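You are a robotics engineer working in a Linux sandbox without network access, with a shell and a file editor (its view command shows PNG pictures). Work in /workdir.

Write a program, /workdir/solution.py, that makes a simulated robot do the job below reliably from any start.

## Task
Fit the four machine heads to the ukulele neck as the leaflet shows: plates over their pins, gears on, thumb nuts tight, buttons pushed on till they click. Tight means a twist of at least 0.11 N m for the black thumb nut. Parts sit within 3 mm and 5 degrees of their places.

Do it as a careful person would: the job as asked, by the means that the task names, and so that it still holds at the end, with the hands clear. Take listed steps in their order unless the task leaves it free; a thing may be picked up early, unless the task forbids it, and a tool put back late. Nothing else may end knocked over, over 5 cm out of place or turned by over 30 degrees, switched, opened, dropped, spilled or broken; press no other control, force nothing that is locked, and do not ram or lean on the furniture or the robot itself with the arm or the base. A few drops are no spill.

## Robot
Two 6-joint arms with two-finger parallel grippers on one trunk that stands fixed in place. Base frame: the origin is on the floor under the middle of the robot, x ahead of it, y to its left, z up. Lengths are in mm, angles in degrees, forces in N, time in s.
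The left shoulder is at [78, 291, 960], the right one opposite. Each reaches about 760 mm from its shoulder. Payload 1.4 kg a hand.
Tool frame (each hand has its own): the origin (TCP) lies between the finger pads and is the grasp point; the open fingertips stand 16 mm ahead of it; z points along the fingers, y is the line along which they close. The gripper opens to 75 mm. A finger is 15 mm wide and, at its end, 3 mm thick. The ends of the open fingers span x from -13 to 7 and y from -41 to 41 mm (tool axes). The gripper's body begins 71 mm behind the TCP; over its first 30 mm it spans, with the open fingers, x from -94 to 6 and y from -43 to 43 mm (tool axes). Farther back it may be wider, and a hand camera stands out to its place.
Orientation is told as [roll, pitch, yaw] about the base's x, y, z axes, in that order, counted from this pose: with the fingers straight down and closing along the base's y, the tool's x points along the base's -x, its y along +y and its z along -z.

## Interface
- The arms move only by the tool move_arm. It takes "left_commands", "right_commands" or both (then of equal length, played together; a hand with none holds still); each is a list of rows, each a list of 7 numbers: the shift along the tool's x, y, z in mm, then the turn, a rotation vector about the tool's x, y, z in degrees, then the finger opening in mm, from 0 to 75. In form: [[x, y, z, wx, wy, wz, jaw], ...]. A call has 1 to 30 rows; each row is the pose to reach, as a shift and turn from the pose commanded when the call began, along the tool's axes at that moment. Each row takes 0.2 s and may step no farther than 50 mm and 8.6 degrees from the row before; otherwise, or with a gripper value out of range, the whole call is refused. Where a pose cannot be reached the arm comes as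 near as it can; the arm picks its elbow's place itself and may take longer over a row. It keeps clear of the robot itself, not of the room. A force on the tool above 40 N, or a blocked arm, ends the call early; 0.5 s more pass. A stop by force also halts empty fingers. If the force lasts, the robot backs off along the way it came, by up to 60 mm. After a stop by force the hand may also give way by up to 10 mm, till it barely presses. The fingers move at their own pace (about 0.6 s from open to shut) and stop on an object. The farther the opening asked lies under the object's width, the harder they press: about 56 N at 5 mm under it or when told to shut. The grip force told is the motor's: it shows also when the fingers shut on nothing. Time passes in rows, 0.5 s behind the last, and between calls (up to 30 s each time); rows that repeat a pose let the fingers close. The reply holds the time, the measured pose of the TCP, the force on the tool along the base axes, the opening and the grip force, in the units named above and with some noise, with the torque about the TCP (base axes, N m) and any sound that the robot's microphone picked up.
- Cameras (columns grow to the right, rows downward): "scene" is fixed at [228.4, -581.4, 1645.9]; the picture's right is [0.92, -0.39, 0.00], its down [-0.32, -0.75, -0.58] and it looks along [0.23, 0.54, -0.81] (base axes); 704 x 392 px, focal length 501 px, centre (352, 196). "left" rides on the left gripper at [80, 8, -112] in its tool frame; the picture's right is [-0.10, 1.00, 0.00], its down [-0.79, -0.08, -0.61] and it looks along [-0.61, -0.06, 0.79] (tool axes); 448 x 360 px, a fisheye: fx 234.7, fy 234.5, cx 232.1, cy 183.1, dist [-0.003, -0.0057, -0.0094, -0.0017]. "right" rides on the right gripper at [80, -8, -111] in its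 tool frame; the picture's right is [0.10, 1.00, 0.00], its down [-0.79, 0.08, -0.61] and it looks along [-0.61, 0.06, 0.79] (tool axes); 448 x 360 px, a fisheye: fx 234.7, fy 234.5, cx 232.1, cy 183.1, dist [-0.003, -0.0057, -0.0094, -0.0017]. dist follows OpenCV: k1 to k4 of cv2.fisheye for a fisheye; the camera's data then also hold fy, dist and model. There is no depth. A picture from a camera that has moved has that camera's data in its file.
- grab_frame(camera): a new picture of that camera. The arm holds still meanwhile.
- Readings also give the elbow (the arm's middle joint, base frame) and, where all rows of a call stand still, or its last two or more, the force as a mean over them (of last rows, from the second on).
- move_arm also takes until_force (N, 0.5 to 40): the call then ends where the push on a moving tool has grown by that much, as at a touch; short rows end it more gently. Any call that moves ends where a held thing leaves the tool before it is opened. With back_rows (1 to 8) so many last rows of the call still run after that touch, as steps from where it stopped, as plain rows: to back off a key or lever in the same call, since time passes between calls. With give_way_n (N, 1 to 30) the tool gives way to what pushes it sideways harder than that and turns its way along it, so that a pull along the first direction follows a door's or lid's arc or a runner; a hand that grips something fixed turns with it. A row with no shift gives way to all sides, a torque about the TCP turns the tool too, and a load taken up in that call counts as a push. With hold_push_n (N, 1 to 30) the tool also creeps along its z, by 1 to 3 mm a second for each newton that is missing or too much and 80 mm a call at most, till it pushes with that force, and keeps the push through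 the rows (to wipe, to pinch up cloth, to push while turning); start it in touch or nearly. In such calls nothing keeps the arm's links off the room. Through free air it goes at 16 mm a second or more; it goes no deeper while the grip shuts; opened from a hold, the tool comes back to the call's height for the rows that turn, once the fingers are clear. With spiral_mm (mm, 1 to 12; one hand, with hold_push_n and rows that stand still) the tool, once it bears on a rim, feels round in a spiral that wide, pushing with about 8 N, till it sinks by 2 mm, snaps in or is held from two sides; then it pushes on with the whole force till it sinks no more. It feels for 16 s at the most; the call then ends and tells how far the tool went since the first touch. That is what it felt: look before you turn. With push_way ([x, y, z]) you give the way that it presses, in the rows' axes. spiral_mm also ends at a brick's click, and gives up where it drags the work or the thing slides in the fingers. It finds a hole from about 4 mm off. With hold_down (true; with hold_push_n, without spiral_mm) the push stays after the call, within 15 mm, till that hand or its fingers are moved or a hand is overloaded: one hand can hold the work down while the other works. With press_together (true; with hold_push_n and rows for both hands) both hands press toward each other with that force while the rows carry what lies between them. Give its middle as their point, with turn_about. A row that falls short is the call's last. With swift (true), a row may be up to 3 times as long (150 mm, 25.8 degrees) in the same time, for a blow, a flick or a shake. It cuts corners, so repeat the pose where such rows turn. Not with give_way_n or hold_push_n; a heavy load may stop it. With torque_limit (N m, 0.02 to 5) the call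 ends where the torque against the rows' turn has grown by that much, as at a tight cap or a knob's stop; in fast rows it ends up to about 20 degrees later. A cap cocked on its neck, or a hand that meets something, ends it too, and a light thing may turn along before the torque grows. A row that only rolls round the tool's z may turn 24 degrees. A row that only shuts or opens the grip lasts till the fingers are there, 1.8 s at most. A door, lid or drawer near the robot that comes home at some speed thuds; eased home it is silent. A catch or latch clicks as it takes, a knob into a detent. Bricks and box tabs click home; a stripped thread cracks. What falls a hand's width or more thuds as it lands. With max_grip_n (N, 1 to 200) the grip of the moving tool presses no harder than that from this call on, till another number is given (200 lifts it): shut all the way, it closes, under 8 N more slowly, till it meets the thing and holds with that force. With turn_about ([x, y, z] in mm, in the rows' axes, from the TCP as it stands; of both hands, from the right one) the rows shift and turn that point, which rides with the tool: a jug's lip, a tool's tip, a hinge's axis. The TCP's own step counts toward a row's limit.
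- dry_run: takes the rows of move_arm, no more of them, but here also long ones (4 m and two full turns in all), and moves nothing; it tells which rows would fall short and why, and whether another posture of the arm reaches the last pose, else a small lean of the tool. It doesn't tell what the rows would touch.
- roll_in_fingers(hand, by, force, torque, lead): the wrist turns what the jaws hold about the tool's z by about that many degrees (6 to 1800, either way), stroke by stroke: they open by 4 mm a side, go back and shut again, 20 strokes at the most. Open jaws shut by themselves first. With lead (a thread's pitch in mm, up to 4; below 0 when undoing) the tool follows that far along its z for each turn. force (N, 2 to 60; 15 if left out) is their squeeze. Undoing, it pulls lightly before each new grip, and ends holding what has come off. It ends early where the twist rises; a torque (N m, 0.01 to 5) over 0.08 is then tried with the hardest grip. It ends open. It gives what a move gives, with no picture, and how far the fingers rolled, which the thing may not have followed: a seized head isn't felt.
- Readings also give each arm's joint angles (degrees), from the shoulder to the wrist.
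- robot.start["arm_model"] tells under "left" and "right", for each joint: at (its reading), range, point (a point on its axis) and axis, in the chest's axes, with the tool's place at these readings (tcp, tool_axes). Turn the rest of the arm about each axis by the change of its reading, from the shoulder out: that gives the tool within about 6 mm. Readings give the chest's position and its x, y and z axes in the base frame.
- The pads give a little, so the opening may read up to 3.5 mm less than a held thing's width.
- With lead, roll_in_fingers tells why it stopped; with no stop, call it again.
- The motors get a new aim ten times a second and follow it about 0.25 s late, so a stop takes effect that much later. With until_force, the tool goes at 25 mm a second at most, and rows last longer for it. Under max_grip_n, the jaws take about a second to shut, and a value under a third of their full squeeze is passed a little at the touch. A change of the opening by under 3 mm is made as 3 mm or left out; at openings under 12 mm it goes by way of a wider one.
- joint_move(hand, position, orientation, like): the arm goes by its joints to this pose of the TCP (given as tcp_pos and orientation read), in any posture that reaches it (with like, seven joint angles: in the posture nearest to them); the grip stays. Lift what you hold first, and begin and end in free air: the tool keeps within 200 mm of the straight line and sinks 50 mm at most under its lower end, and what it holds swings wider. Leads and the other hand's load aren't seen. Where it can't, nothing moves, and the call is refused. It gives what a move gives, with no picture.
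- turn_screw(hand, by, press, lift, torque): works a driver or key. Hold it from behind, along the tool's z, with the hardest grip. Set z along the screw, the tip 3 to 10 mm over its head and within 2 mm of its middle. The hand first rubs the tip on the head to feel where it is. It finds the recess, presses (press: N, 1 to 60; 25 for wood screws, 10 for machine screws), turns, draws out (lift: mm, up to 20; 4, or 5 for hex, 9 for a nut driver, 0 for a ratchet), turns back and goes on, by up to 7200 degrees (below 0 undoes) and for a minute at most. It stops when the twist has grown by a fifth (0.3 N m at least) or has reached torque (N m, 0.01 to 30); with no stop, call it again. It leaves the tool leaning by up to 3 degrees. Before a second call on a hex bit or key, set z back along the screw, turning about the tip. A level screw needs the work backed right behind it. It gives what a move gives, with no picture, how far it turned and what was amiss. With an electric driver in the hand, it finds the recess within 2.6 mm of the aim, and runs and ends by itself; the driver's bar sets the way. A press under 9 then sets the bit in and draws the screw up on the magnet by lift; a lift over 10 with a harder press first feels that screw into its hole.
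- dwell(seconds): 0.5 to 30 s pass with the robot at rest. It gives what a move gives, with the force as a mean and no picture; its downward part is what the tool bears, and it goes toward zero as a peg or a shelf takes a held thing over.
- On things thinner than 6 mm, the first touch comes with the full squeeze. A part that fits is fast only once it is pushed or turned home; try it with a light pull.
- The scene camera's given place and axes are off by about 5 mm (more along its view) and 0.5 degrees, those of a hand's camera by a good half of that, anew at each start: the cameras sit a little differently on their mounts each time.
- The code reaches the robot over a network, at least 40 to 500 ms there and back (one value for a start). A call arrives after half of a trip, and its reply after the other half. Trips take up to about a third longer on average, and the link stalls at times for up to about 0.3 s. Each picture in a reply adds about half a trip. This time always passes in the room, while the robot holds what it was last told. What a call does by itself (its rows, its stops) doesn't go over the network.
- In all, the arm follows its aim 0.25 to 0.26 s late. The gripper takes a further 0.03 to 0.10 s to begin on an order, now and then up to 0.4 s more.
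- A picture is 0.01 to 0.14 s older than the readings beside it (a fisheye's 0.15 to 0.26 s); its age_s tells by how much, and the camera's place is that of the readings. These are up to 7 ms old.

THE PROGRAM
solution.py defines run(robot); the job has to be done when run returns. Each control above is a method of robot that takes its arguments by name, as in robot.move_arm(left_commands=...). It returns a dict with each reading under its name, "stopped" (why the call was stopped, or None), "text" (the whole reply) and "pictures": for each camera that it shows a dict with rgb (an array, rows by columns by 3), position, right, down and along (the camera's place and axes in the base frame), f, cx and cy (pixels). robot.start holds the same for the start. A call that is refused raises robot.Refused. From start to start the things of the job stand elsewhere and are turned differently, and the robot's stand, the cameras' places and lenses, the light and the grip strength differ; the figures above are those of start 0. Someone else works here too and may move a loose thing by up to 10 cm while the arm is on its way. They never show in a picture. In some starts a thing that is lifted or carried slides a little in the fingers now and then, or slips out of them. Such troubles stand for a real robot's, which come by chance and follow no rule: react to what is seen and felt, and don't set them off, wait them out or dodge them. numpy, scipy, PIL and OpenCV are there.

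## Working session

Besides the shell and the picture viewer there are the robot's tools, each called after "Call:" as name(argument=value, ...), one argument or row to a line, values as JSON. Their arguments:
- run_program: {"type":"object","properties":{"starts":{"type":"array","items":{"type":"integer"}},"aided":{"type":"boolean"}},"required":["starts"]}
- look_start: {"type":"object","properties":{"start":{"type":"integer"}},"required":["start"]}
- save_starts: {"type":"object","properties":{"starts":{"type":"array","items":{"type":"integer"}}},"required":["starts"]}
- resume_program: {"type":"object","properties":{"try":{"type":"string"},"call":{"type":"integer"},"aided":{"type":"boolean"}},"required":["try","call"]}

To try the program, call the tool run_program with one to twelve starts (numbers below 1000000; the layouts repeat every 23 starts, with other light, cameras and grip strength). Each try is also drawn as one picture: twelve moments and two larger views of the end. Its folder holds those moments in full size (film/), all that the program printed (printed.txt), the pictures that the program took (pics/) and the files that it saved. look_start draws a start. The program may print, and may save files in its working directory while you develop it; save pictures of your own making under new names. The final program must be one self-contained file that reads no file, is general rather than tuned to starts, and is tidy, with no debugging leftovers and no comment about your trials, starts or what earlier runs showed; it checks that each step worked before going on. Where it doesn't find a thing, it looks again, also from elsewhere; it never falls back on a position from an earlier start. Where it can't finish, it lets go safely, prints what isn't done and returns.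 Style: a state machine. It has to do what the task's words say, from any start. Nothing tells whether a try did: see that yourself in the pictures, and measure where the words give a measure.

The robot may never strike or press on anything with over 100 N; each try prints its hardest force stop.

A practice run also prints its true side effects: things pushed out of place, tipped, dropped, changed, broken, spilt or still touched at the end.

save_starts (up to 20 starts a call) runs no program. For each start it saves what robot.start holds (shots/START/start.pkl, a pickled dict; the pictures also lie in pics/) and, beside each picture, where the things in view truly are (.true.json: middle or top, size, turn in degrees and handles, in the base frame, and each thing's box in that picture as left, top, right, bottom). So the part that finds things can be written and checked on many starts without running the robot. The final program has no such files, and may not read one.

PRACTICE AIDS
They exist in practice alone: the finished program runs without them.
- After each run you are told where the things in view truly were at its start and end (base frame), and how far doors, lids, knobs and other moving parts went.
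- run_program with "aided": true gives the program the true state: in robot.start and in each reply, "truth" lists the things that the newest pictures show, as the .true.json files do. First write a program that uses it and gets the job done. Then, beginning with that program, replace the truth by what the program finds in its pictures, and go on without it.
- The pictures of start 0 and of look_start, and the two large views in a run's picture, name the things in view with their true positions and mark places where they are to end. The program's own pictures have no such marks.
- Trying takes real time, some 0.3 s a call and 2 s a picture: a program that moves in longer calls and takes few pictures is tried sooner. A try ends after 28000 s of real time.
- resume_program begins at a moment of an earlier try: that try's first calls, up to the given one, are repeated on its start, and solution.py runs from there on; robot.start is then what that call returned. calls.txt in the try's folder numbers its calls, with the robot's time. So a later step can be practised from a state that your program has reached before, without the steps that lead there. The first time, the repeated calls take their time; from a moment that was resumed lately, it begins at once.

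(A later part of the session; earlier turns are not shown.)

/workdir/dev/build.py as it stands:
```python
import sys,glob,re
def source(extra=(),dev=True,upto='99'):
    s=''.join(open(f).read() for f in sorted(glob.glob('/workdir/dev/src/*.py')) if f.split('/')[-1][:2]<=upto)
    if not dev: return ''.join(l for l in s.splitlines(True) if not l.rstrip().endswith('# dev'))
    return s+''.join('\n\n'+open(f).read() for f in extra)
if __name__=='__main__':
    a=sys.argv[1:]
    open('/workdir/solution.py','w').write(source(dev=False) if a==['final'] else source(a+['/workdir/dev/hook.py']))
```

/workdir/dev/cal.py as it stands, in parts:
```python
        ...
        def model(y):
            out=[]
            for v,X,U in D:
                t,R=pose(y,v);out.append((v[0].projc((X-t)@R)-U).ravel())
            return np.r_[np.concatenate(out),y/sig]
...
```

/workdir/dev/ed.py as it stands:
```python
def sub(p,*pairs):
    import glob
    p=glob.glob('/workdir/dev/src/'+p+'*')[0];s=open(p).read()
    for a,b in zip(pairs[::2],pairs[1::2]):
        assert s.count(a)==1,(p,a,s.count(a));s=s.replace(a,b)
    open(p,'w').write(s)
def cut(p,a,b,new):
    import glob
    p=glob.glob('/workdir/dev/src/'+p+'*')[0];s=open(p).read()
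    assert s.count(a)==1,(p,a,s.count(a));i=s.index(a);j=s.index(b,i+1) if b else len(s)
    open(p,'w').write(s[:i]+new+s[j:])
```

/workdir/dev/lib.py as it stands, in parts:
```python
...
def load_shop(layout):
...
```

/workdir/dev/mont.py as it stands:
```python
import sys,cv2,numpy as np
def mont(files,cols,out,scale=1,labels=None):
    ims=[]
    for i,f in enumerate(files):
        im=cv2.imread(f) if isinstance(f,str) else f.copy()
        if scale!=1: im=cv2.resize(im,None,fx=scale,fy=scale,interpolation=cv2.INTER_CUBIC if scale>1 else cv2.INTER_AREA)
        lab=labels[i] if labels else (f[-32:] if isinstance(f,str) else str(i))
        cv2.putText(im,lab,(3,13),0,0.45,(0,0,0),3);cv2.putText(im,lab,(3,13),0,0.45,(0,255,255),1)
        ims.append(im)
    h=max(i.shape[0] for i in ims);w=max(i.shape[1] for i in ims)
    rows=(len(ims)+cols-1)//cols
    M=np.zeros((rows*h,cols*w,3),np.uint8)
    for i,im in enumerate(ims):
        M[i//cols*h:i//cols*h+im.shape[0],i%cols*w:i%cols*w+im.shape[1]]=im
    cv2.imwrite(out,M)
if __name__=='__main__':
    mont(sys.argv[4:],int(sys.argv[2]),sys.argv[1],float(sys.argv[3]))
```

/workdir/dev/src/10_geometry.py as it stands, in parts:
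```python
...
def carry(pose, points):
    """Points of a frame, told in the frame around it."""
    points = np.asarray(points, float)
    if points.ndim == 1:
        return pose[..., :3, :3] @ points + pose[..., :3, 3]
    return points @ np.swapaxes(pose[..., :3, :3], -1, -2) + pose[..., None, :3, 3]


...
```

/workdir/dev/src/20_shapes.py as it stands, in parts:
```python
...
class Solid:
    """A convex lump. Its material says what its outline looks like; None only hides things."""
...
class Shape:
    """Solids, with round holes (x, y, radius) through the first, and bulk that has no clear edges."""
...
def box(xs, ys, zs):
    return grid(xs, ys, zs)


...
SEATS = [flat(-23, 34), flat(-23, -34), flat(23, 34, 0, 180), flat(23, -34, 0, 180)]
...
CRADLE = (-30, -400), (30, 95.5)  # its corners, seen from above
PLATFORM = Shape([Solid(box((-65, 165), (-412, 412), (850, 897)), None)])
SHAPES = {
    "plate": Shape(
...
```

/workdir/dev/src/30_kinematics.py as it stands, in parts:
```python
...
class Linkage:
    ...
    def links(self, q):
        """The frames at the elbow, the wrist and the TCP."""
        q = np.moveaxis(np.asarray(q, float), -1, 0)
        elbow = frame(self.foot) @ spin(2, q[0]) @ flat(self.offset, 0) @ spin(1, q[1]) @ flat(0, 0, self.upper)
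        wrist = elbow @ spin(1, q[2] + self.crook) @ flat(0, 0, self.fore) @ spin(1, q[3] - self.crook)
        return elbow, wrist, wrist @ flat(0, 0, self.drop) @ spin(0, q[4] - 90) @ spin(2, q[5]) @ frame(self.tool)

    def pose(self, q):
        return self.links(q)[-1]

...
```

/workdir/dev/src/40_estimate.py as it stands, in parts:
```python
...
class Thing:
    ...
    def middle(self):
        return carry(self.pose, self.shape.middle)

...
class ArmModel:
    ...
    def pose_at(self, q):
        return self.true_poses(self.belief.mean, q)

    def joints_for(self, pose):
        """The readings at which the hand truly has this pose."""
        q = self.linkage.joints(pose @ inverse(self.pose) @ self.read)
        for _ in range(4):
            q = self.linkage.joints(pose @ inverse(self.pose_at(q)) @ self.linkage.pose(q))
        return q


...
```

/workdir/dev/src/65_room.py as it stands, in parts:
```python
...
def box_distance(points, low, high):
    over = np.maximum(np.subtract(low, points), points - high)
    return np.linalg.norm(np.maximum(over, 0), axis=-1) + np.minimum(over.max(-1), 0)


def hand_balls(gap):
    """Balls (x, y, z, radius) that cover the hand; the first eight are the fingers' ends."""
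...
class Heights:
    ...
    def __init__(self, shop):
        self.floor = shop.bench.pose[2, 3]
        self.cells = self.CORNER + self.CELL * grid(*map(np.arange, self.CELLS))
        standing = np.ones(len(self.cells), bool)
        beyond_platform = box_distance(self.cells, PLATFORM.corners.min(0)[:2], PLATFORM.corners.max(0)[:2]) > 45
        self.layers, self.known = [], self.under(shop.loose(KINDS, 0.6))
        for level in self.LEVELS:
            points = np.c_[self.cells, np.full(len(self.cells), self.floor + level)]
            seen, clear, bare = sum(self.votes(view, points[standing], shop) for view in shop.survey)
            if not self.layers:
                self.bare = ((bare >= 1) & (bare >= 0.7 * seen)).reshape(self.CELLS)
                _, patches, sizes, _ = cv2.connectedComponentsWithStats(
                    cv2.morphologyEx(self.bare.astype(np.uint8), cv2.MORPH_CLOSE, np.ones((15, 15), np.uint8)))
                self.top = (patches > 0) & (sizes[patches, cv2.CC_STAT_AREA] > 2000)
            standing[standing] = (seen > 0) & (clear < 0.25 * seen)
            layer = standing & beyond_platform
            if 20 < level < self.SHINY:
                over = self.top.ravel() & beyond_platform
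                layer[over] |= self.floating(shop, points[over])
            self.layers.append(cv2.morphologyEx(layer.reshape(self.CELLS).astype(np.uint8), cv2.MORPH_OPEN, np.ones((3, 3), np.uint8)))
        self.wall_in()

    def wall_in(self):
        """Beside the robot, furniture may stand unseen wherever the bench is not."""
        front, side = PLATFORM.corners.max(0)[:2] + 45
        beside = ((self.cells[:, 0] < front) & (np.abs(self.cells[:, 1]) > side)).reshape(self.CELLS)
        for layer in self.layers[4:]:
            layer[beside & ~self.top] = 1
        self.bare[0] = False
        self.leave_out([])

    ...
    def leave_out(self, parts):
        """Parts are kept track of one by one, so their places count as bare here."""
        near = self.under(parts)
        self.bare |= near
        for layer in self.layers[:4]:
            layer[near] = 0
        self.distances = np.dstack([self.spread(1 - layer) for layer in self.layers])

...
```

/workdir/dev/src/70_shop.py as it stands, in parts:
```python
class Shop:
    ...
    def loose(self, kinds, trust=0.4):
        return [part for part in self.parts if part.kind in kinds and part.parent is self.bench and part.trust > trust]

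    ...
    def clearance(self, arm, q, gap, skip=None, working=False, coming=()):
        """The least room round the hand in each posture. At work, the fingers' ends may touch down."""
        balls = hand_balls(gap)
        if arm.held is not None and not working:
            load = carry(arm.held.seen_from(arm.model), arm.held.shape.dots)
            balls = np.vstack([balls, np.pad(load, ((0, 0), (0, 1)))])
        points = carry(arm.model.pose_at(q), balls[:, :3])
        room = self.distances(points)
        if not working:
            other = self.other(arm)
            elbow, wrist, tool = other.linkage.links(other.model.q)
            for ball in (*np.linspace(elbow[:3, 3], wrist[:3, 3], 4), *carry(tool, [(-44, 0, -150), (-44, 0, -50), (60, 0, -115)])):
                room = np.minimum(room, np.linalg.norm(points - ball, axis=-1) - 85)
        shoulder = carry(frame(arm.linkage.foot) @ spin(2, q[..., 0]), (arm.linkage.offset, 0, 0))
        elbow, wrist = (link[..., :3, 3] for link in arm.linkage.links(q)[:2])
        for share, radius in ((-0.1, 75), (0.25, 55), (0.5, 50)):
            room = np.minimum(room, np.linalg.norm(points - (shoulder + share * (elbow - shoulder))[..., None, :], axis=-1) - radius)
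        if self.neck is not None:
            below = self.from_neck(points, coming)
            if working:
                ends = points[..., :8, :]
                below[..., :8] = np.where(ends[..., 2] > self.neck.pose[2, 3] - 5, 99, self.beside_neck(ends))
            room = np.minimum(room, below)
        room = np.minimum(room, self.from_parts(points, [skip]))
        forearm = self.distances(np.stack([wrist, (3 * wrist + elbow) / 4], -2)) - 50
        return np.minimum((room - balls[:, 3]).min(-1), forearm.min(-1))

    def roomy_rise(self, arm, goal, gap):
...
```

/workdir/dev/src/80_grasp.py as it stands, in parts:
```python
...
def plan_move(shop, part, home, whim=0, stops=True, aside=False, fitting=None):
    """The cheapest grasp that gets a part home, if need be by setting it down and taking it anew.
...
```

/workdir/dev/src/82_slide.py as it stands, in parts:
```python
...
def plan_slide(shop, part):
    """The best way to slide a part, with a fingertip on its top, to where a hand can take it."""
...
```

```bash
cd /workdir && cat dev/src/60_arm.py
```

```text
# -------------------------------------------------------------------------------------- motion

class Trouble(Exception):
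    """A step did not go as meant."""


class Arm:
    """Sends one arm along joint postures and keeps track of the pose it was last told."""

    STEP_MM, STEP_DEGREES = 36, 6
    STIFFNESS = np.array([80, 80, 80, 10, 10, 10])  # N m per radian

    def __init__(self, robot, belief, side):
        self.robot, self.side = robot, side
        self.model = ArmModel(belief, robot.start, side)
        self.linkage = self.model.linkage
        self.reply = robot.start
        self.aim, self.settled = self.model.read, 0
        self.jaw = min(self.gap, 75)
        self.held = self.hold = None

    @property
    def gap(self):
        return self.reply[self.side + "_finger_gap"]

    @property
    def force(self):
        return np.array(self.reply.get(self.side + "_mean force", self.reply[self.side + "_force"]))

    @property
    def torque(self):
        return np.array(self.reply[self.side + "_wrist_torque"])

    @property
    def pose(self):
        return self.model.pose

    @property
    def aimed_joints(self):
        return self.linkage.joints(self.aim)

    def send(self, postures, jaws=None, **options):
        """Play one row per posture. Returns why the robot ended early, if it did."""
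        poses = self.linkage.pose(self.linkage.confined(np.array(postures)))
        jaws = np.broadcast_to(self.jaw if jaws is None else jaws, len(poses))
        while len(poses):
            twists = twist_of(inverse(self.aim) @ poses[:30])
            steps = np.linalg.norm(np.diff(twists, axis=0, prepend=0).reshape(-1, 2, 3), axis=2)
            allowed = (steps < np.array([49, 8.5]) * (1 + 2 * options.get("swift", 0))).all(1)
            count = int(np.cumprod(allowed & (np.linalg.norm(twists[:, 3:], axis=1) < 175)).sum())
            if count == 0:
                poses, jaws = np.r_[[self.aim @ twisted(twists[0] / 2)], poses], np.r_[jaws[0], jaws]
                continue
            rows = np.c_[twists[:count], np.clip(jaws[:count], 0, 75)].tolist()
            try:
                self.reply = self.robot.move_arm(**{self.side + "_commands": rows}, **options)
            except self.robot.Refused as refusal:
                return str(refusal)
            ended = self.reply["stopped"] or next((key for key in self.reply if "out of reach" in key), None)
            self.aim, self.jaw = read_pose(self.reply, self.side) if ended else poses[count - 1], jaws[count - 1]
            self.model.note(self.reply, self.aim)
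            if ended:
                self.settled = 0
                return ended
            poses, jaws = poses[count:], jaws[count:]
        return None

    def between(self, postures, step=STEP_MM):
        """Rows from the present aim through these postures."""
        rows = [self.aimed_joints]
        for goal in postures:
            if self.linkage.spare(goal) < -1:
                raise Trouble(f"the {self.side} arm does not reach there")
            poses = self.linkage.pose(np.linspace(rows[-1], goal, 13))
            twists = twist_of(inverse(poses[:-1]) @ poses[1:]) * 12
            need = max(np.linalg.norm(twists[:, :3], axis=1).max() / step,
                       np.linalg.norm(twists[:, 3:], axis=1).max() / self.STEP_DEGREES)
            rows += list(np.linspace(rows[-1], goal, int(need) + 2)[1:])
        return rows[1:]

    def strain(self, q, point, force, torque=(0, 0, 0)):
        """How far beyond a posture to aim for a point of the tool to exert a force and a torque (N m)."""
        load = np.r_[np.degrees(force) / 1000, torque] @ self.linkage.jacobian(q, point)
        return np.degrees(load / self.STIFFNESS) * (1 + self.model.BENDING)

    def rocked(self, rows, point=TIP, count=9):
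        """The rows with a rocking about a point of the tool that dies away at the last of them.

        It moves every joint beyond its friction, which so leaves the joints where they are aimed."""
        slope = self.linkage.jacobian(rows[0], point)
        turn = np.r_[0, 0, 0, carry(spin(2, rows[-1][0]), (0.95, 0.85, 0.5))]
        swing = np.linalg.solve(slope.T @ slope + 0.01 * np.eye(6), slope.T @ turn)
        rows = list(rows) + [rows[-1]] * count
        return [row + swing * min(left / count, 1) * (-1) ** left for left, row in zip(range(len(rows))[::-1], rows)]

    def play(self, rows, jaws=None, **options):
        ended = self.send(rows, jaws, **options)
        if ended:
            raise Trouble(f"the {self.side} arm ended early: {ended}")

    def move(self, postures, jaw=None, settle=False, step=STEP_MM):
        """Go through free air."""
        rows = self.between(postures, step)
        self.play(rows + (self.rocked(rows[-1:]) if settle else []), jaw)
        if settle:
            self.settled += 1
            self.aim = self.aim @ twisted(twist_of(inverse(self.aim) @ self.model.read) / min(self.settled, 10))

    def glide(self, goal, point=TIP, force=(0, 0, 0), torque=(0, 0, 0), step=3):
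        """Go a short way to a true pose and press there with a point of the tool."""
        q = self.model.joints_for(goal)
        rows = self.between([q], step)
        if np.any(force) or np.any(torque):
            rows += list(q + np.outer((0, 0, 0.3, 0.6, 1), self.strain(q, point, force, torque)))
        self.play(self.rocked(rows, point))

    def within_reach(self, pose):
        """The pose, leaned toward or away from the shoulder as little as the joints need."""
        tip, leans = carry(pose, TIP), span(24, 2)
        pivot = flat(*tip, bearing(tip - self.linkage.foot))
        poses = pivot @ spin(1, leans) @ inverse(pivot) @ pose
        return poses[np.argmax(np.minimum(self.linkage.spare(self.model.joints_for(poses)), 2) - np.abs(leans) / 100)]

    def lift(self, height, step=6):
        self.glide(self.within_reach(raised(self.pose, height)), step=step)

    def coax(self, goal, point, press, drag, lean, captive):
        """Work a hole over the peg on whose end its rim has caught.

        One side of the rim leans ahead, dips past the end and is drawn against the peg's flank. That
        centres the hole, which is then righted. A captive hole is first pushed to the other side."""
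        options = np.linspace(lean, 0, 7)
        spare = self.linkage.spare(self.model.joints_for(leaned(goal, point, press, drag, options)))
        lean = options[np.argmax(np.minimum(spare, 1.5))]
        marks = [(0, 0, 0, 0.5), (4, 1, -0.8, 1)] if captive else [(0, 1, 0, 0), (3, 1, 0, 1)]
        marks = np.array(marks + [(10, 1, 1, 1), (12, 1, 1, 1), (17, 0, 0.5, 1), (19, 0, 0, 1)])
        leans, drags, presses = (np.interp(np.arange(20), marks[:, 0], column) for column in marks.T[1:])
        q = self.model.joints_for(leaned(goal, point, press, drag, lean * leans))
        q += [self.strain(row, point, a * drag + b * press) for row, a, b in zip(q, drags, presses)]
        self.play(self.rocked(self.between(q[:1], 6) + list(q[1:]), point))

    def set_jaw(self, *openings):
        self.play([self.aimed_joints] * len(openings), openings)
```

```bash
cd /workdir && cat dev/src/90_machine.py
```

```text
# --------------------------------------------------------------------------- the state machine

@dataclass
class Step:
    """One part to fit on one seat. Its part is the one that sits there so far."""
    kind: str
    seat: int
    part: Thing = None
    done: bool = False
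    setbacks: float = 0


class Job:
    """Each state is a method that does one thing, checks it and returns the next state."""

    PATIENCE = 12

    def __init__(self, robot):
        self.shop = Shop(robot)
        self.steps = {(kind, seat): Step(kind, seat) for kind in KINDS for seat in range(len(SEATS))}
        self.step, self.arm = self.steps["plate", 0], self.shop.arms[0]
        self.part = self.stray = self.plan = self.goal = self.turner = self.leaflet_place = None
        self.aside, self.mishaps, self.pushes_left = False, 0, 3

    def run(self):
        state = self.survey
        while state is not None:
            note("STATE", state.__name__)  # dev
            try:
                state = state()
            except Trouble as trouble:
                print(f"{state.__name__}: {trouble}")
                note("TROUBLE", trouble)  # dev
                state = self.after_trouble(state)

    def after_trouble(self, state):
        if state == self.finish:
            return self.report
        if state not in (self.survey, self.recover, self.put_back):
            self.setback(1)
            return self.recover
        self.mishaps += 1
        if self.mishaps >= 4:
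            return self.finish
        return self.survey if state == self.survey else self.recover

    def setback(self, weight):
        if not self.aside:
            self.step.setbacks += weight
        if self.part is not None:
            self.part.balks += weight

    @property
    def home(self):
        """Where the present step's part belongs, in the neck's frame."""
        plate = self.steps["plate", self.step.seat].part
        if self.step.kind == "button" and plate is not None:
            return button_home(self.shop, plate)
        return SEATS[self.step.seat] @ frame(KINDS[self.step.kind].home)

    def is_due(self, step):
        below = list(KINDS)[:list(KINDS).index(step.kind)]
        return not step.done and step.setbacks < self.PATIENCE and all(self.steps[kind, step.seat].done for kind in below)

    def lacking(self, kind):
        return sum(step.kind == kind and step.part is None for step in self.steps.values())

    def likeliest(self, kind, trust=LIKELY):
        """The loose parts of a kind that are still needed."""
        return sorted(self.shop.loose([kind], trust), key=lambda part: 0.05 * part.balks - part.trust)[:self.lacking(kind)]

    def is_in_the_way(self, part):
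        """A part that has fallen on the headstock is, and one that the shafts will shut in."""
        shop = self.shop
        if not shop.on_bench(part):
            return True
        return not shop.fitted and part.balks < 6 and shop.beside_neck(part.middle) < 70 and taking_costs(shop, part, True).min() > 14

    def drop_false_finds(self, needed):
        """What seems to lie on the headstock, but is one too many or can never be grasped, is a glint of the fittings."""
        shop = self.shop
        for part in shop.loose(KINDS, 0):
            if not shop.on_bench(part) and (part not in needed or part.balks >= 6):
                shop.parts.remove(part)

    # ---- getting ready

    def survey(self):
        shop = self.shop

        def unsure():
            return [kind for kind in KINDS if len(shop.loose([kind], 0.7)) < self.lacking(kind)]

        survey(shop)
        take_stock(shop, shop.survey, KINDS, shop.neck.pose[:3, 3], 480)
        if unsure():
            look_all_over(shop, unsure(), lambda found: not unsure())
        note("SURVEYED", *[(part.kind, round(float(part.trust), 2), *part.middle[:2].round().tolist()) for part in shop.parts])  # dev
        shop.heights, self.leaflet_place = Heights(shop), shop.leaflet.middle
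        return self.choose

    def make_room(self):
        """The leaflet may stand too close behind the neck for a hand to get at the far shafts. It may go back by 42 mm."""
        shop = self.shop
        homes = shop.neck.pose @ np.array(SEATS[2:]) @ frame(KINDS["button"].home)
        most = 42 - np.linalg.norm(shop.leaflet.middle - self.leaflet_place)
        distance = sum(wanted_room(shop, button, homes, most) for button in self.likeliest("button")[:1])
        self.pushes_left = self.pushes_left - 1 if distance else 0
        if distance:
            self.arm, hand = plan_push(shop, distance)
            push_leaflet(shop, self.arm, hand, distance)
        return self.choose

    def choose(self):
        """Take up the next step, once what is in the way has been moved aside."""
        shop, self.mishaps, self.stray = self.shop, 0, None
        if self.pushes_left:
            return self.make_room
        step = self.step = next((step for step in self.steps.values() if self.is_due(step)), None)
        if step is None:
            return self.finish
        needed = [part for kind in KINDS for part in self.likeliest(kind)]
        self.drop_false_finds(needed)
        cramped = [part for part in needed if part in shop.parts and self.is_in_the_way(part)]
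        self.aside = len(cramped) > 1 or any(part.kind != step.kind or not shop.on_bench(part) for part in cramped)
        if self.aside:
            self.part = min(cramped, key=lambda part: min(taking_costs(shop, part).min(), 50) + 20 * (part.kind == step.kind))
            self.step = self.steps[self.part.kind, np.argmin([np.linalg.norm(offset(shop, self.part, seat)[:2]) for seat in SEATS])]
            return self.approach
        self.part = step.part
        if step.part is not None:
            return self.check

        def bother(part):
            direct = plan_move(shop, part, shop.neck.pose @ self.home, stops=False).cost
            return min(direct, 40) + min(taking_costs(shop, part).min(), 30) + 10 * (part.balks - part.trust)

        trust = np.interp(step.setbacks, (2.5, 3, 6), (LIKELY, 0.42, 0.3))
        self.part = min(cramped or self.likeliest(step.kind, trust), key=bother, default=None)
        return self.search if self.part is None else self.approach

    # ---- finding

    def search(self):
        """No part of the kind is known any more: look over the whole bench again."""
        self.setback(1)
        if not look_all_over(self.shop, [self.step.kind], bool):
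            self.setback(2)
            print(f"search: no {KINDS[self.step.kind].name} is to be seen")
        return self.choose

    def approach(self):
        """Hover over the part and make sure of its kind and its pose."""
        shop, part = self.shop, self.part
        if self.step.setbacks >= self.PATIENCE and not self.aside:
            return self.choose
        shop.heights.leave_out([part] if part.trust > LIKELY else [])
        plan = self.plan = plan_fetch(shop, part, shop.neck.pose @ self.home, self.aside)
        if isinstance(plan, Slide):
            note("SLIDE", part.middle, plan.cost, plan.shift, plan.aside)  # dev
            if plan.cost < 30 or part.balks:
                return self.slide_out
            self.setback(0.5)  # moving the other parts first may clear a better way
            return self.choose
        note("PLAN", part.kind, "aside" if self.aside else self.step.seat, part.middle, plan.grasp.arm.side, plan.grasp.turn, plan.grasp.tilt, plan.direct, plan.cost, plan.taking, "nip" if plan.goal is None else plan.goal[:3, 3], plan.grasp.cant, plan.grasp.beyond)  # dev
        if not np.isfinite(plan.taking) and traits(part).is_round and shop.on_bench(part):
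            return self.fetch_rake
        if not np.isfinite(plan.cost):
            raise Trouble(f"no hand can take the {KINDS[part.kind].name} to its place")
        return self.reach_for(plan.grasp)

    def reach_for(self, grasp):
        return self.hover(grasp.arm, grasp.pose(self.part), grasp.pose(self.part, HOVER), grasp.opening) or self.pick

    def hover(self, arm, hand, above, opening):
        """Go over the part and look. Returns the state to go on with if it doesn't lie as planned.

        Into a tight place the hand sinks slowly, after a look from above. Its pose counts as a miss until it has worked."""
        shop, part, self.arm = self.shop, self.part, arm
        before, shape, goal = part.seen_from(shop.neck), part.shape, inverse(shop.neck.pose) @ above

        def has_shifted():
            change = twist_of(inverse(before) @ part.seen_from(shop.neck))
            return np.linalg.norm(change[:3]) > (5 if rise else 15) or abs(change[5]) > 12 or part.shape is not shape

        shop.park(shop.other(arm))
        shop.misses.append(hand)
        rise = shop.roomy_rise(arm, above, opening)
        note("rise", rise) if rise else 0  # dev
        shop.travel(arm, raised(above, rise), opening)
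        seen = confirm(shop, shop.look(arm), part)
        if rise and not has_shifted():
            arm.glide(shop.neck.pose @ goal, step=5)
            seen |= confirm(shop, shop.look(arm), part)
        if not seen:
            return self.find_again
        if has_shifted():
            shop.misses.pop()
            self.setback(0.25)
            return self.choose if self.aside else self.approach
        return None

    def find_again(self):
        """The part does not show where it was: look round that place. If it is there after all, it is shy."""
        shop, part, place = self.shop, self.part, self.part.middle
        self.setback(0.5)
        shop.parts.remove(part)
        self.part = None
        for other in newly_found(shop, part.kind, place):
            other.balks = part.balks
            other.is_shy = np.linalg.norm(other.middle - place) < 8 and other.trust > 0.6
        return self.choose

    # ---- moving parts

    def slide_out(self):
        """No hand gets round the part where it lies: slide it out with a fingertip."""
        self.setback(0.5)
        instead = self.hover(self.plan.arm, self.plan.hand, raised(self.plan.hand, 22), 0)
        if instead is None:
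            slide(self.shop, self.part, self.plan)
            self.shop.misses.pop()
        return instead or self.choose

    def fetch_rake(self):
        """Not even a fingertip gets at the part: take a loose plate, whose shaft reaches farther."""
        self.plan, plate = plan_rake(self.shop, self.part)
        self.setback(0.4)
        self.stray, self.part, self.aside = self.part, plate, True
        note("RAKE", plate.middle, self.plan.grasp.arm.side, self.plan.grasp.turn, self.plan.grasp.tilt, self.plan.direct, self.plan.cost)  # dev
        return self.reach_for(self.plan.grasp)

    def sweep_out(self):
        sweep(self.shop, self.arm, self.stray)
        set_down(self.shop, self.arm, resting_place(self.shop, self.arm))
        self.part = self.stray
        return self.find_again

    def pick(self):
        shop, part, plan, is_round = self.shop, self.part, self.plan, traits(self.part).is_round
        self.goal = None if plan.goal is None or part.is_tipped else plan.goal @ spin(2, plan.grasp.turn * is_round)
        if plan.direct:
            self.goal = self.home @ spin(2, yaw_of(inverse(shop.neck.pose @ self.home) @ self.goal) * is_round)
        pick(shop, part, plan.grasp)
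        shop.misses.pop()
        if self.is_fast(6):
            return self.release
        lift_off(shop, plan.grasp)
        check_hold(shop, self.arm)
        if not plan.direct:
            return self.restage
        return self.bring if self.stray is None else self.sweep_out

    def is_fast(self, within):
        """Draw the held part off its post or shaft, if it is that near to it. True if it doesn't come."""
        off = offset(self.shop, self.part, self.home)
        return np.linalg.norm(off[:2]) < within and abs(off[2]) < 25 and not draw_off(self.shop, self.arm, self.home)

    def restage(self):
        """Lay the part down where it can be taken in a better way."""
        set_down(self.shop, self.arm, resting_place(self.shop, self.arm) if self.goal is None else self.goal)
        self.setback(0.4)
        return self.choose if self.aside else self.approach

    def bring(self):
        shop, arm = self.shop, self.arm
        entry = self.goal @ frame(KINDS[self.part.kind].entry)
        shop.travel(arm, hand_for(arm, shop.neck.pose @ raised(entry, 12)))
        line_up(shop, arm, entry)
        return self.push_on if self.part.kind == "button" else self.put_on

    # ---- fitting

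    def put_on(self):
        thread(self.shop, self.arm, self.goal)
        if self.part.kind != "nut":
            sink(self.shop, self.arm, self.goal)
        return self.release

    def push_on(self):
        pusher = ButtonPusher(self.shop, self.arm, self.steps["plate", self.step.seat].part)
        pusher.enter()
        pusher.push()
        return self.release

    def release(self):
        self.step.part = self.part
        self.shop.fitted.add((self.step.kind, self.step.seat))
        let_go(self.shop, self.arm, self.shop.neck, KINDS[self.part.kind].opening - 3)
        return self.check

    def check(self):
        """See whether the part sits in its place. A button has told so by its click."""
        return self.accept if self.part.kind == "button" or inspect(self.shop, self.arm, self.part, self.home) else self.look_closer

    def look_closer(self):
        """The part does not show in its place: find it anew from all round. It may sit well after all."""
        shop, lost = self.shop, self.part
        self.setback(1)
        shop.parts.remove(lost)
        self.part = self.step.part = None
        for part in newly_found(shop, lost.kind, carry(shop.neck.pose @ self.home, (0, 0, 0))):
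            part.balks = lost.balks
            if sits_well(shop, part, self.home):
                self.part = self.step.part = part
                return self.accept
        print(f"check: the {KINDS[lost.kind].name} is not in its place")
        return self.choose

    def accept(self):
        shop, part = self.shop, self.part
        height = np.clip(offset(shop, part, self.home)[2], 0, KINDS[part.kind].rest)
        part.put(shop.neck, raised(self.home, height), slack_of(part, ON_SEAT))
        if part.kind == "nut":
            self.turner = NutTurner(shop, part, self.steps["plate", self.step.seat].part, SEATS[self.step.seat])
            return self.run_down
        if part.kind == "gear":
            shop.landmarks.append(part)
        self.step.done = True
        return self.choose

    def run_down(self):
        self.arm = self.turner.arm
        self.turner.arrive()
        return self.tighten if self.turner.run_down() else self.straighten

    def straighten(self):
        """The plate has turned on its pin: set it square while the nut is still loose."""
        arm, hand = plan_straightening(self.shop, SEATS[self.step.seat])
        if arm is not None:
            self.arm = arm
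            straighten(self.shop, arm, hand)
        return self.run_down

    def tighten(self):
        if not any(self.turner.tighten() for _ in range(3)):
            raise Trouble("the thumb nut does not get tight")
        self.turner.sight()
        self.step.done = True
        return self.choose

    # ---- troubles and the end

    def recover(self):
        """Free the hand, and lay down or find again what it held."""
        shop, arm = self.shop, self.arm
        if holds(arm):
            return self.put_back
        lost = arm.held is not None
        if lost or shop.clearance(arm, arm.model.q, arm.gap) < 8:
            let_go(shop, arm, shop.bench, max(arm.gap, KINDS[self.step.kind].opening) if arm.gap > 1.5 else 6)
        if lost:
            lay(shop, self.part, self.part.pose, 1)
        return self.find_again if self.part is not None and self.part.parent is shop.bench and (lost or self.part.balks > 1) else self.choose

    def put_back(self):
        """Take the held part off the neck, if it comes off, and lay it on the bench."""
        shop, arm = self.shop, self.arm
        if self.is_fast(25):
            return self.release
        arm.lift(15)
        set_down(shop, arm, resting_place(shop, arm))
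        return self.choose

    def finish(self):
        for arm in self.shop.arms:
            if holds(arm):
                set_down(self.shop, arm, resting_place(self.shop, arm))
            self.shop.park(arm)
        return self.report

    def report(self):
        undone = [f"{KINDS[step.kind].name} {step.seat + 1}" for step in self.steps.values() if not step.done]
        print("Not done: " + ", ".join(undone) if undone else "All four machine heads are fitted.")


def run(robot):
    Job(robot).run()
```

```bash
cd /workdir && python3 - <<'EOF'
import sys;sys.path.insert(0,'dev')
from ed import *
sub('20','''PLATFORM = Shape([Solid(box((-65, 165), (-412, 412), (850, 897)), None)])
''','''PLATFORM = Shape([Solid(box((-65, 165), (-412, 412), (820, 897)), None)])
SHUNNED = (-65, -412, 805), (165, 412, 860)  # the platform as the robot's own control keeps the gripper off it
''')
sub('70','''        points = carry(arm.model.pose_at(q), balls[:, :3])
''','''        hand = arm.model.pose_at(q)
        points = carry(hand, balls[:, :3])
''','''        return np.minimum((room - balls[:, 3]).min(-1), forearm.min(-1))
''','''        gripper = box_distance(carry(hand, (-30, 0, -50)), *SHUNNED) - 68
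        return np.min([(room - balls[:, 3]).min(-1), forearm.min(-1), gripper], axis=0)
''')
sub('65','''                _, patches, sizes, _ = cv2.connectedComponentsWithStats(
                    cv2.morphologyEx(self.bare.astype(np.uint8), cv2.MORPH_CLOSE, np.ones((15, 15), np.uint8)))
''','''                broad = cv2.morphologyEx(self.bare.astype(np.uint8), cv2.MORPH_OPEN, np.ones((7, 7), np.uint8))
                _, patches, sizes, _ = cv2.connectedComponentsWithStats(cv2.morphologyEx(broad, cv2.MORPH_CLOSE, np.ones((15, 15), np.uint8)))
''')
EOF
python3 dev/build.py && grep -n "survey\|STATE choose" runs/041_start221/notes.txt | head -5; cat dev/replay.py | head -60
```

```text
1:[0 t=0] STATE survey
24:[51 t=150] STATE choose
40:[64 t=220] STATE choose
42:[64 t=220] STATE choose
58:[73 t=246] STATE choose
from lib import *
import lib,glob
class End(BaseException): pass
class Replay:
    class Refused(Exception): pass
    def __init__(s,run,until=None):
        s.dir=glob.glob(f'/workdir/runs/{run}*')[0];s.start,s.log=pickle.load(open(s.dir+'/log.pkl','rb'));s.n=0;s.until=until or len(s.log)
        s.files=sorted((f for f in glob.glob(s.dir+'/pics/*.png') if '/000_' not in f),key=lambda f:int(f.split('/')[-1].split('_')[0]));s.k=0
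        assert len(s.files)==sum(l[0]=='grab_frame' for l in s.log),len(s.files)
    def __getattr__(s,name):
        def call(**k):
            if s.n>=s.until: raise End('end')
            nm,kw,r=s.log[s.n];s.n+=1
            if nm!=name: raise End(f'call {s.n}: {name} but was {nm}')
            if 'refused' in r: raise s.Refused(r['refused'])
            r=dict(r)
            if r.get('pictures'): r['pictures']={c:dict(p,rgb=cv2.imread(s.files[s.k])[...,::-1].copy()) for c,p in r['pictures'].items()};s.k+=1
            return r
        return call
def replay(run,body,until=None,verbose=False):
    "returns robot, traces; robot.shop is the Shop"
    r=Replay(run,until);T=[]
    def tr(tag,*a): T.append((r.n,tag,*a))
    lib.trace=tr
    lib.note=(lambda *a:print(r.n,*a)) if verbose else (lambda *a:None)
    init=Shop.__init__
    def keep(s,rob): r.shop=s;init(s,rob)
    Shop.__init__=keep
    try: body(r)
    except End as e: print('replay:',e,r.n)
    except Trouble as e: print('trouble',e,r.n)
    finally: Shop.__init__=init
    return r,T
def script(path):
    exec(open(path).read(),lib.__dict__);return lib.run
```

```bash
cd /workdir && cp bak/src_041/65_room.py dev/src/65_room.py && python3 - <<'EOF'
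import sys;sys.path.insert(0,'dev')
from ed import *
sub('65','''        for layer in self.layers[4:]:
            layer[beside & ~self.top] = 1
''','''        broad = cv2.morphologyEx((self.bare | self.known).astype(np.uint8), cv2.MORPH_OPEN, np.ones((7, 7), np.uint8))
        bench = self.top & (cv2.morphologyEx(broad, cv2.MORPH_CLOSE, np.ones((15, 15), np.uint8)) > 0)
        for layer in self.layers[4:]:
            layer[beside & ~bench] = 1
''')
EOF
python3 dev/build.py && python3 dev/map.py 114 200 -450 220 14 200 -450 220 && ls out/shops | tr '\n' ' '
```

```text
0.pkl 1.pkl 10.pkl 11.pkl 114.pkl 12.pkl 122.pkl 13.pkl 14.pkl 15.pkl 16.pkl 17.pkl 18.pkl 19.pkl 2.pkl 20.pkl 21.pkl 22.pkl 3.pkl 4.pkl 5.pkl 6.pkl 7.pkl 8.pkl 9.pkl v0.pkl v1.pkl v10.pkl v11.pkl v12.pkl v13.pkl v14.pkl v15.pkl v16.pkl v17.pkl v18.pkl v19.pkl v2.pkl v20.pkl v21.pkl v22.pkl v3.pkl v4.pkl v5.pkl v6.pkl v7.pkl v8.pkl v9.pkl 
```

View /workdir/out/m.png

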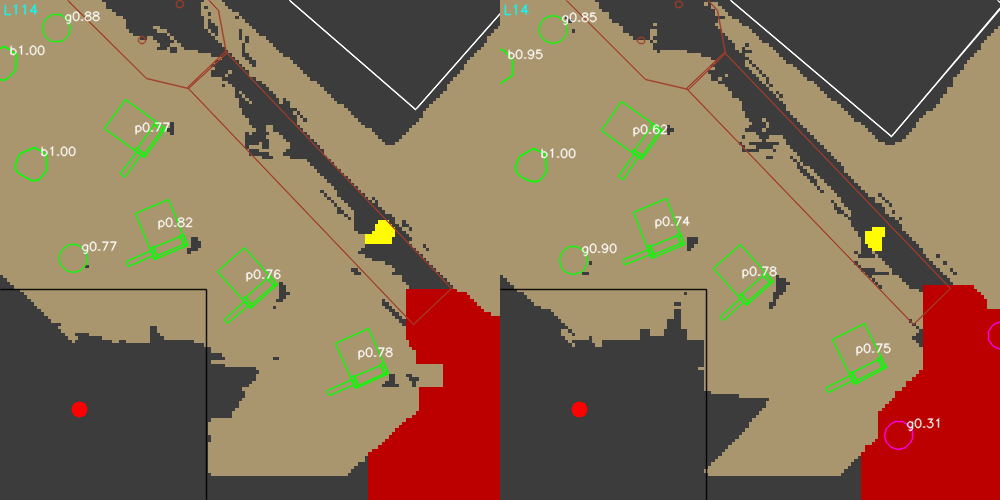

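```bash
cd /workdir && (timeout 280 python3 dev/mock.py 114 > /tmp/m114.txt 2>&1 &  timeout 280 python3 dev/mock.py 14 > /tmp/m14.txt 2>&1; wait); cut -c1-1500 /tmp/m114.txt; cut -c1-1500 /tmp/m14.txt
```

```text
LAYOUT 114
gearaside [ 395 -280] r-10via:18/5 | rise 30 | excess 21 | plate0 [ 100 -538] r10:9/6 | plate1 [ 297 -342] r15:9/5 | rise 40 | SLIDE [ 213. -361.  748.] 10.0 [61. 35.  0.] [0. 0. 0.] | rise 20 | plate2 [ 274 -326] r-10:13/7 | rise 60 | SLIDE [ 167. -439.  748.] 60.0 [92. 92.  0.] [ 4. -4.  0.] | SLIDE [ 167. -439.  748.] 60.0 [92. 92.  0.] [ 4. -4.  0.] | rise 60 | SLIDE [ 259. -347.  748.] 9.0 [21. 21.  0.] [0. 0. 0.] | rise 10 | plate3 [ 281 -326] r5via:16/4 | rise 10 | plate3 [ 318 -180] r5:7/3 | gear0 [ 522 -141] r10:6/2 | gear1 [ 350 -119] r10:5/2 | gear2 [390 -84] r10:6/2 | gear3 [ 193 -294] r-30via:22/22 | gear3 [ 312 -219] r10:5/2 | nut0 [453 -78] r10:5/2 | S nut1 [ 498 -223] r10:5/2 | S nut2 [ 567 -219] r10:5/3 | S nut3 [477  13] r15:5/3 | S button0 [ 420 -205] r10:5/2 | button1 [ 423 -127] r10:5/2 | button2 [ 365 -231] r20via:18/4 | button2 [432 -54] r20:6/3 | button3 [ 276 -259] r0via:18/6 | rise 20 | button3 [390 -90] r15:6/3 | All four machine heads are fitted.
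sim 2140 cpu 56
LAYOUT 14
PUSH AT 1 [  0. 100.   0.  38.] 32.0 | LEAFLET [ 86. -35. -50.   0.  -0.   6.] | gearaside [ 394 -277] r-5via:17/5 | rise 30 | excess 21 | plate0 [ 103 -536] r10:9/6 | plate1 [ 295 -339] r10:9/5 | rise 30 | excess 14 | SLIDE [ 170. -435.  746.] 57.0 [-49. -49.   0.] [-0. -6.  0.] | SLIDE [ 214. -359.  746.] 10.0 [50.  0.  0.] [0. 0. 0.] | rise 60 | plate2 [ 264 -359] r10via:15/3 | rise 10 | plate2 [ 468 -165] r10:6/2 | SLIDE [ 170. -435.  746.] 38.0 [113. 113.   0.] [ 4. -4.  0.] | rise 60 | plate3 [ 283 -322] r10via:16/3 | rise 30 | plate3 [ 468 -165] r10:6/2 | gear0 [ 520 -137] r10:6/2 | gear1 [ 348 -118] r10:5/2 | gear2 [387 -81] r10:6/2 | gear3 [ 191 -295] r-28via:25/25 | gear3 [ 309 -213] r10:5/2 | nut0 [ 496 -219] r10:5/2 | S nut1 [ 565 -215] r10:5/3 | S nut2 [476  14] r15:5/3 | S nut3 [451 -76] r10:5/2 | S button0 [ 418 -202] r10:5/2 | button1 [ 421 -125] r10:5/2 | button2 [ 361 -229] r20:7/3 | SLIDE [ 275. -258.  744.] 9.0 [26. 15.  0.] [0. 0. 0.] | button3 [ 301 -243] r5via:15/3 | rise 10 | button3 [ 435 -186] r15:6/3 | All four machine heads are fitted.
sim 2195 cpu 57
```

```bash
cd /workdir && for r in runs/034_start60 runs/035_start83; do echo $r; grep "PLAN plate\|TROUBLE\|SLIDE\|excess" $r/notes.txt | cut -c1-170 | head -24; done; cat > dev/t50.py <<'EOF'
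from lib import *
for L in (114,14):
    shop=load_shop(L)
    for part in sorted(shop.loose(['plate'],.55),key=lambda p:p.middle[1])[:2]:
        shop.heights.leave_out([part])
        for ex in (0,7,14,21):
            shop.heights.excess=ex
            for name,plan in (('move',plan_move(shop,part,shop.neck.pose@SEATS[0],0)),('slide',plan_slide(shop,part))):
                if not np.isfinite(plan.cost): print(L,part.middle[:2].round(),ex,name,'inf');continue
                hand,gap=(plan.grasp.pose(part),18) if name=='move' else (plan.hand,0)
                b=hand_balls(gap);p=carry(hand,b[:,:3]);cart=((p[:,0]+p[:,1]+545)/2**.5-b[:,3])
                q=shop.arms[1].model.joints_for(hand);el,wr,_=shop.arms[1].linkage.links(q)
                print(L,part.middle[:2].round(),ex,name,round(plan.cost,1),'z',hand[:3,2].round(2),'x',hand[:3,0].round(2),'cart',cart.min().round(),b[cart.argmin()],'wrist',wr[:3,3].round(),((wr[0,3]+wr[1,3]+545)/2**.5).round(),'shun',(box_distance(carry(hand,(-30,0,-50)),*SHUNNED)-68).round(),getattr(plan,'shift',None))
        shop.heights.excess=0
EOF
timeout 250 python3 dev/t50.py
```

```text
runs/034_start60
[68 t=223] TROUBLE the brass gear has gone
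[85 t=270] PLAN plate 0 [ 102.58 -539.35  751.07] left 0.0 -30.0 True inf inf [ 433.58 -305.78  795.11] 0 0
[85 t=270] SLIDE 9.11 [-48.3   12.94   0.  ] [0. 0. 0.]
[87 t=281] TROUBLE the right arm ended early: stopped in row 8 (right hand): the arm was blocked; the commanded pose is now the measured one
[95 t=309] PLAN plate 0 [ 102.91 -538.19  751.07] left 0.0 -30.0 True inf inf [ 433.58 -305.78  795.11] 0 0
[95 t=309] SLIDE 9.2 [-48.3   12.94   0.  ] [0. 0. 0.]
[97 t=322] TROUBLE the right arm ended early: stopped in row 3 (right hand): the force on the tool passed its limit at 40 N (the readings are from after the stop); the co
[105 t=347] PLAN plate 0 [ 299.03 -341.68  751.07] right 0.0 15.0 True 7.41 4.16 [ 433.58 -305.78  795.11] 0 0
[130 t=404] PLAN plate 1 [ 213.92 -361.93  750.69] left 0.0 -30.0 True inf inf [ 385.03 -353.47  794.76] 0 0
[130 t=404] SLIDE 10.15 [60.62 35.    0.  ] [0. 0. 0.]
[141 t=437] PLAN plate 1 [ 275.12 -328.01  750.19] right 0.0 10.0 True 6.41 2.4 [ 385.05 -353.97  794.24] 0 0
[161 t=487] PLAN plate 2 [ 169.23 -438.8   749.91] left 0.0 -30.0 True inf inf [ 466.   -339.23  793.79] 0 0
[161 t=487] SLIDE 16.4 [-154.55  -41.41    0.  ] [0. 0. 0.]
[171 t=523] PLAN plate 2 [ 171.57 -438.33  750.19] left 0.0 -30.0 True inf inf [ 466.02 -339.15  794.06] 0 0
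[171 t=523] SLIDE 16.39 [-154.55  -41.41    0.  ] [0. 0. 0.]
[185 t=575] TROUBLE the right arm ended early: stopped in row 15 (right hand): the arm was blocked (forearm on something outside); the commanded pose is now the measured 
[188 t=582] TROUBLE the right arm ended early: stopped in row 2 (right hand): the arm was blocked (hand on the robot's body); the commanded pose is now the measured one
[188 t=582] PLAN plate 2 [ 107.17 -538.35  750.2 ] left 0.0 -30.0 True inf inf [ 466.35 -339.2   794.08] 0 0
[188 t=582] SLIDE 8.7 [-50.   0.   0.] [0. 0. 0.]
[189 t=587] TROUBLE the right arm ended early: stopped in row 9 (right hand): the arm was blocked (forearm on something outside); the commanded pose is now the measured o
[190 t=588] TROUBLE the right arm ended early: stopped in row 3 (right hand): the arm was blocked; the commanded pose is now the measured one
[232 t=733] PLAN plate 3 [  79.11 -458.04  750.32] right 0.0 -20.0 False 23.56 8.77 [ 308.91 -169.26  744.17] 0 0
[243 t=788] PLAN plate 3 [  77.62 -458.74  750.32] right 0.0 -20.0 False 23.72 8.94 [ 308.91 -169.26  744.17] 0 0
[259 t=837] PLAN plate 3 [ 316.14 -176.77  749.79] right 180.0 10.0 True 6.32 2.3 [ 417.26 -387.27  793.68] 0 0
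runs/035_start83
[67 t=220] TROUBLE the brass gear has gone
[73 t=235] TROUBLE the brass gear has gone
[107 t=340] PLAN plate 0 [  99.53 -535.39  749.6 ] left 0.0 -30.0 True inf inf [ 431.29 -305.47  793.36] 0 0
[107 t=340] SLIDE 28.16 [ -7.76 -28.98   0.  ] [0. 0. 0.]
[118 t=381] PLAN plate 0 [ 101.   -536.16  749.9 ] left 0.0 -30.0 True inf inf [ 431.35 -304.98  793.65] 0 0
[118 t=381] SLIDE 27.97 [ -7.76 -28.98   0.  ] [0. 0. 0.]
[128 t=417] TROUBLE the machine head plate has not come along
[136 t=444] PLAN plate 0 [ 295.25 -341.29  750.24] right 0.0 15.0 True 9.42 6.16 [ 431.38 -304.94  793.98] 0 0
[157 t=500] PLAN plate 1 [  99.1  -557.31  750.11] right 0.0 35.0 True 25.1 16.06 [ 382.19 -352.68  793.88] 0 0
[180 t=563] PLAN plate 2 [ 166.68 -436.73  752.17] left 0.0 -30.0 True inf inf [ 462.57 -339.14  795.91] 0 0
[180 t=563] SLIDE 27.57 [-112.58  -65.      0.  ] [6.3 0.  0. ]
[191 t=615] PLAN plate 2 [ 212.29 -358.14  752.16] left 0.0 -30.0 True inf inf [ 462.54 -339.2   795.9 ] 0 0
[191 t=615] SLIDE 10.17 [60.62 35.    0.  ] [0. 0. 0.]
[201 t=652] PLAN plate 2 [ 273.7  -325.41  751.86] right 180.0 -10.0 True 14.58 8.55 [ 462.69 -339.26  795.6 ] 0 0
[221 t=702] PLAN plate 3 [  83.28 -442.32  751.45] left 0.0 -30.0 True inf inf [ 413.85 -386.34  795.2 ] 0 0
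[221 t=702] SLIDE inf None None
[221 t=702] PLAN plate squeeze [  83.28 -442.32  751.45] left 0.0 -30.0 True inf inf
[221 t=702] TROUBLE no hand can take the machine head plate to its place
[231 t=738] PLAN plate 3 [  83.63 -442.48  751.45] left 0.0 -30.0 True inf inf [ 413.85 -386.34  795.2 ] 0 0
[231 t=738] SLIDE inf None None
[231 t=738] PLAN plate squeeze [  83.63 -442.48  751.45] left 0.0 -30.0 True inf inf
[231 t=738] TROUBLE no hand can take the machine head plate to its place
[247 t=791] PLAN plate aside [ 369.62 -377.43  801.39] right 180.0 0.0 False 22.37 9.26 [ 299.   -180.75  744.44] 0 0
[271 t=870] PLAN plate 3 [  81.92 -443.22  751.19] left 0.0 -30.0 True inf inf [ 413.89 -386.87  794.95] 0 0
114 [ 100. -538.] 0 move inf
114 [ 100. -538.] 0 slide inf
114 [ 100. -538.] 7 move inf
114 [ 100. -538.] 7 slide inf
114 [ 100. -538.] 14 move inf
114 [ 100. -538.] 14 slide inf
114 [ 100. -538.] 21 move 8.9 z [ 0.07 -0.16 -0.98] x [-0.4   0.9  -0.17] cart -10.0 [-78. -30. -86.  17.] wrist [  96. -552. 1005.] 63.0 shun 92.0 None
114 [ 100. -538.] 21 slide 12.8 z [ 0.34 -0.1  -0.94] x [-0.94  0.07 -0.34] cart -19.0 [  86.    0. -119.   24.] wrist [  97. -518. 1005.] 87.0 shun 62.0 [-30.   0.   0.]
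114 [ 167. -439.] 0 move inf
114 [ 167. -439.] 0 slide inf
114 [ 167. -439.] 7 move inf
114 [ 167. -439.] 7 slide inf
114 [ 167. -439.] 14 move inf
114 [ 167. -439.] 14 slide inf
114 [ 167. -439.] 21 move inf
114 [ 167. -439.] 21 slide inf
14 [ 103. -536.] 0 move inf
14 [ 103. -536.] 0 slide inf
14 [ 103. -536.] 7 move inf
14 [ 103. -536.] 7 slide inf
14 [ 103. -536.] 14 move inf
14 [ 103. -536.] 14 slide inf
14 [ 103. -536.] 21 move 8.9 z [ 0.08 -0.15 -0.98] x [-0.45  0.88 -0.17] cart -3.0 [-78. -30. -86.  17.] wrist [ 101. -553. 1005.] 66.0 shun 90.0 None
14 [ 103. -536.] 21 slide 25.5 z [ 0.34 -0.09 -0.94] x [-0.94  0.05 -0.34] cart -16.0 [  86.    0. -119.   24.] wrist [ 100. -518. 1005.] 90.0 shun 59.0 [21.21 21.21  0.  ]
14 [ 170. -435.] 0 move inf
14 [ 170. -435.] 0 slide inf
14 [ 170. -435.] 7 move inf
14 [ 170. -435.] 7 slide inf
14 [ 170. -435.] 14 move inf
14 [ 170. -435.] 14 slide inf
14 [ 170. -435.] 21 move inf
14 [ 170. -435.] 21 slide inf
```

Call:
look_start(
  start=14,
)

```text
t: 0.0
left_tcp_pos: [271.5, -4.2, 984.6]
left_orientation: [0.0, 0.3, -0.2]
left_force: [-0.6, -0.2, -0.8]
left_wrist_torque: [0.0, 0.03, 0.02]
left_finger_gap: 75.0
left_finger_force: 0.1
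left_joint angles: [49.9, 29.1, 0.0, 67.0, 84.2, 89.8, 49.7]
left_elbow: [154.9, 186.9, 1191.0]
right_tcp_pos: [264.0, -398.7, 1033.7]
right_orientation: [0.2, -0.4, 0.1]
right_force: [0.0, 0.9, -0.3]
right_wrist_torque: [0.02, 0.03, -0.01]
right_finger_gap: 75.0
right_finger_force: 0.1
right_joint angles: [-21.9, -0.3, 0.0, 92.6, 87.4, 89.7, -22.0]
right_elbow: [76.9, -307.0, 1224.0]
chest position: [-0.0, 0.1, 959.9]
chest axes: [[1.0, 0.0, 0.0], [0.0, 1.0, 0.0], [0.0, 0.0, 1.0]]
pictures: runs/045_start14/pics/000_scene.png, runs/045_start14/pics/000_right.png, runs/045_start14/pics/000_left.png
```

```bash
cd /workdir && python3 - <<'EOF'
import cv2,numpy as np
a=cv2.imread('runs/045_start14/pics/000_scene.png');b=cv2.imread('runs/045_start14/pics/000_right.png')
a=cv2.resize(a,None,fx=1.5,fy=1.5,interpolation=cv2.INTER_CUBIC);b=cv2.resize(b,None,fx=588/360,fy=588/360,interpolation=cv2.INTER_CUBIC)
cv2.imwrite('out/m.png',np.hstack([a,b[:a.shape[0]]]))
EOF
grep -i "cart\|trolley" -r runs/041_start221/*.txt shots/14/pics/*.true.json | cut -c1-300 | head -3
```

```text
(no output)
```

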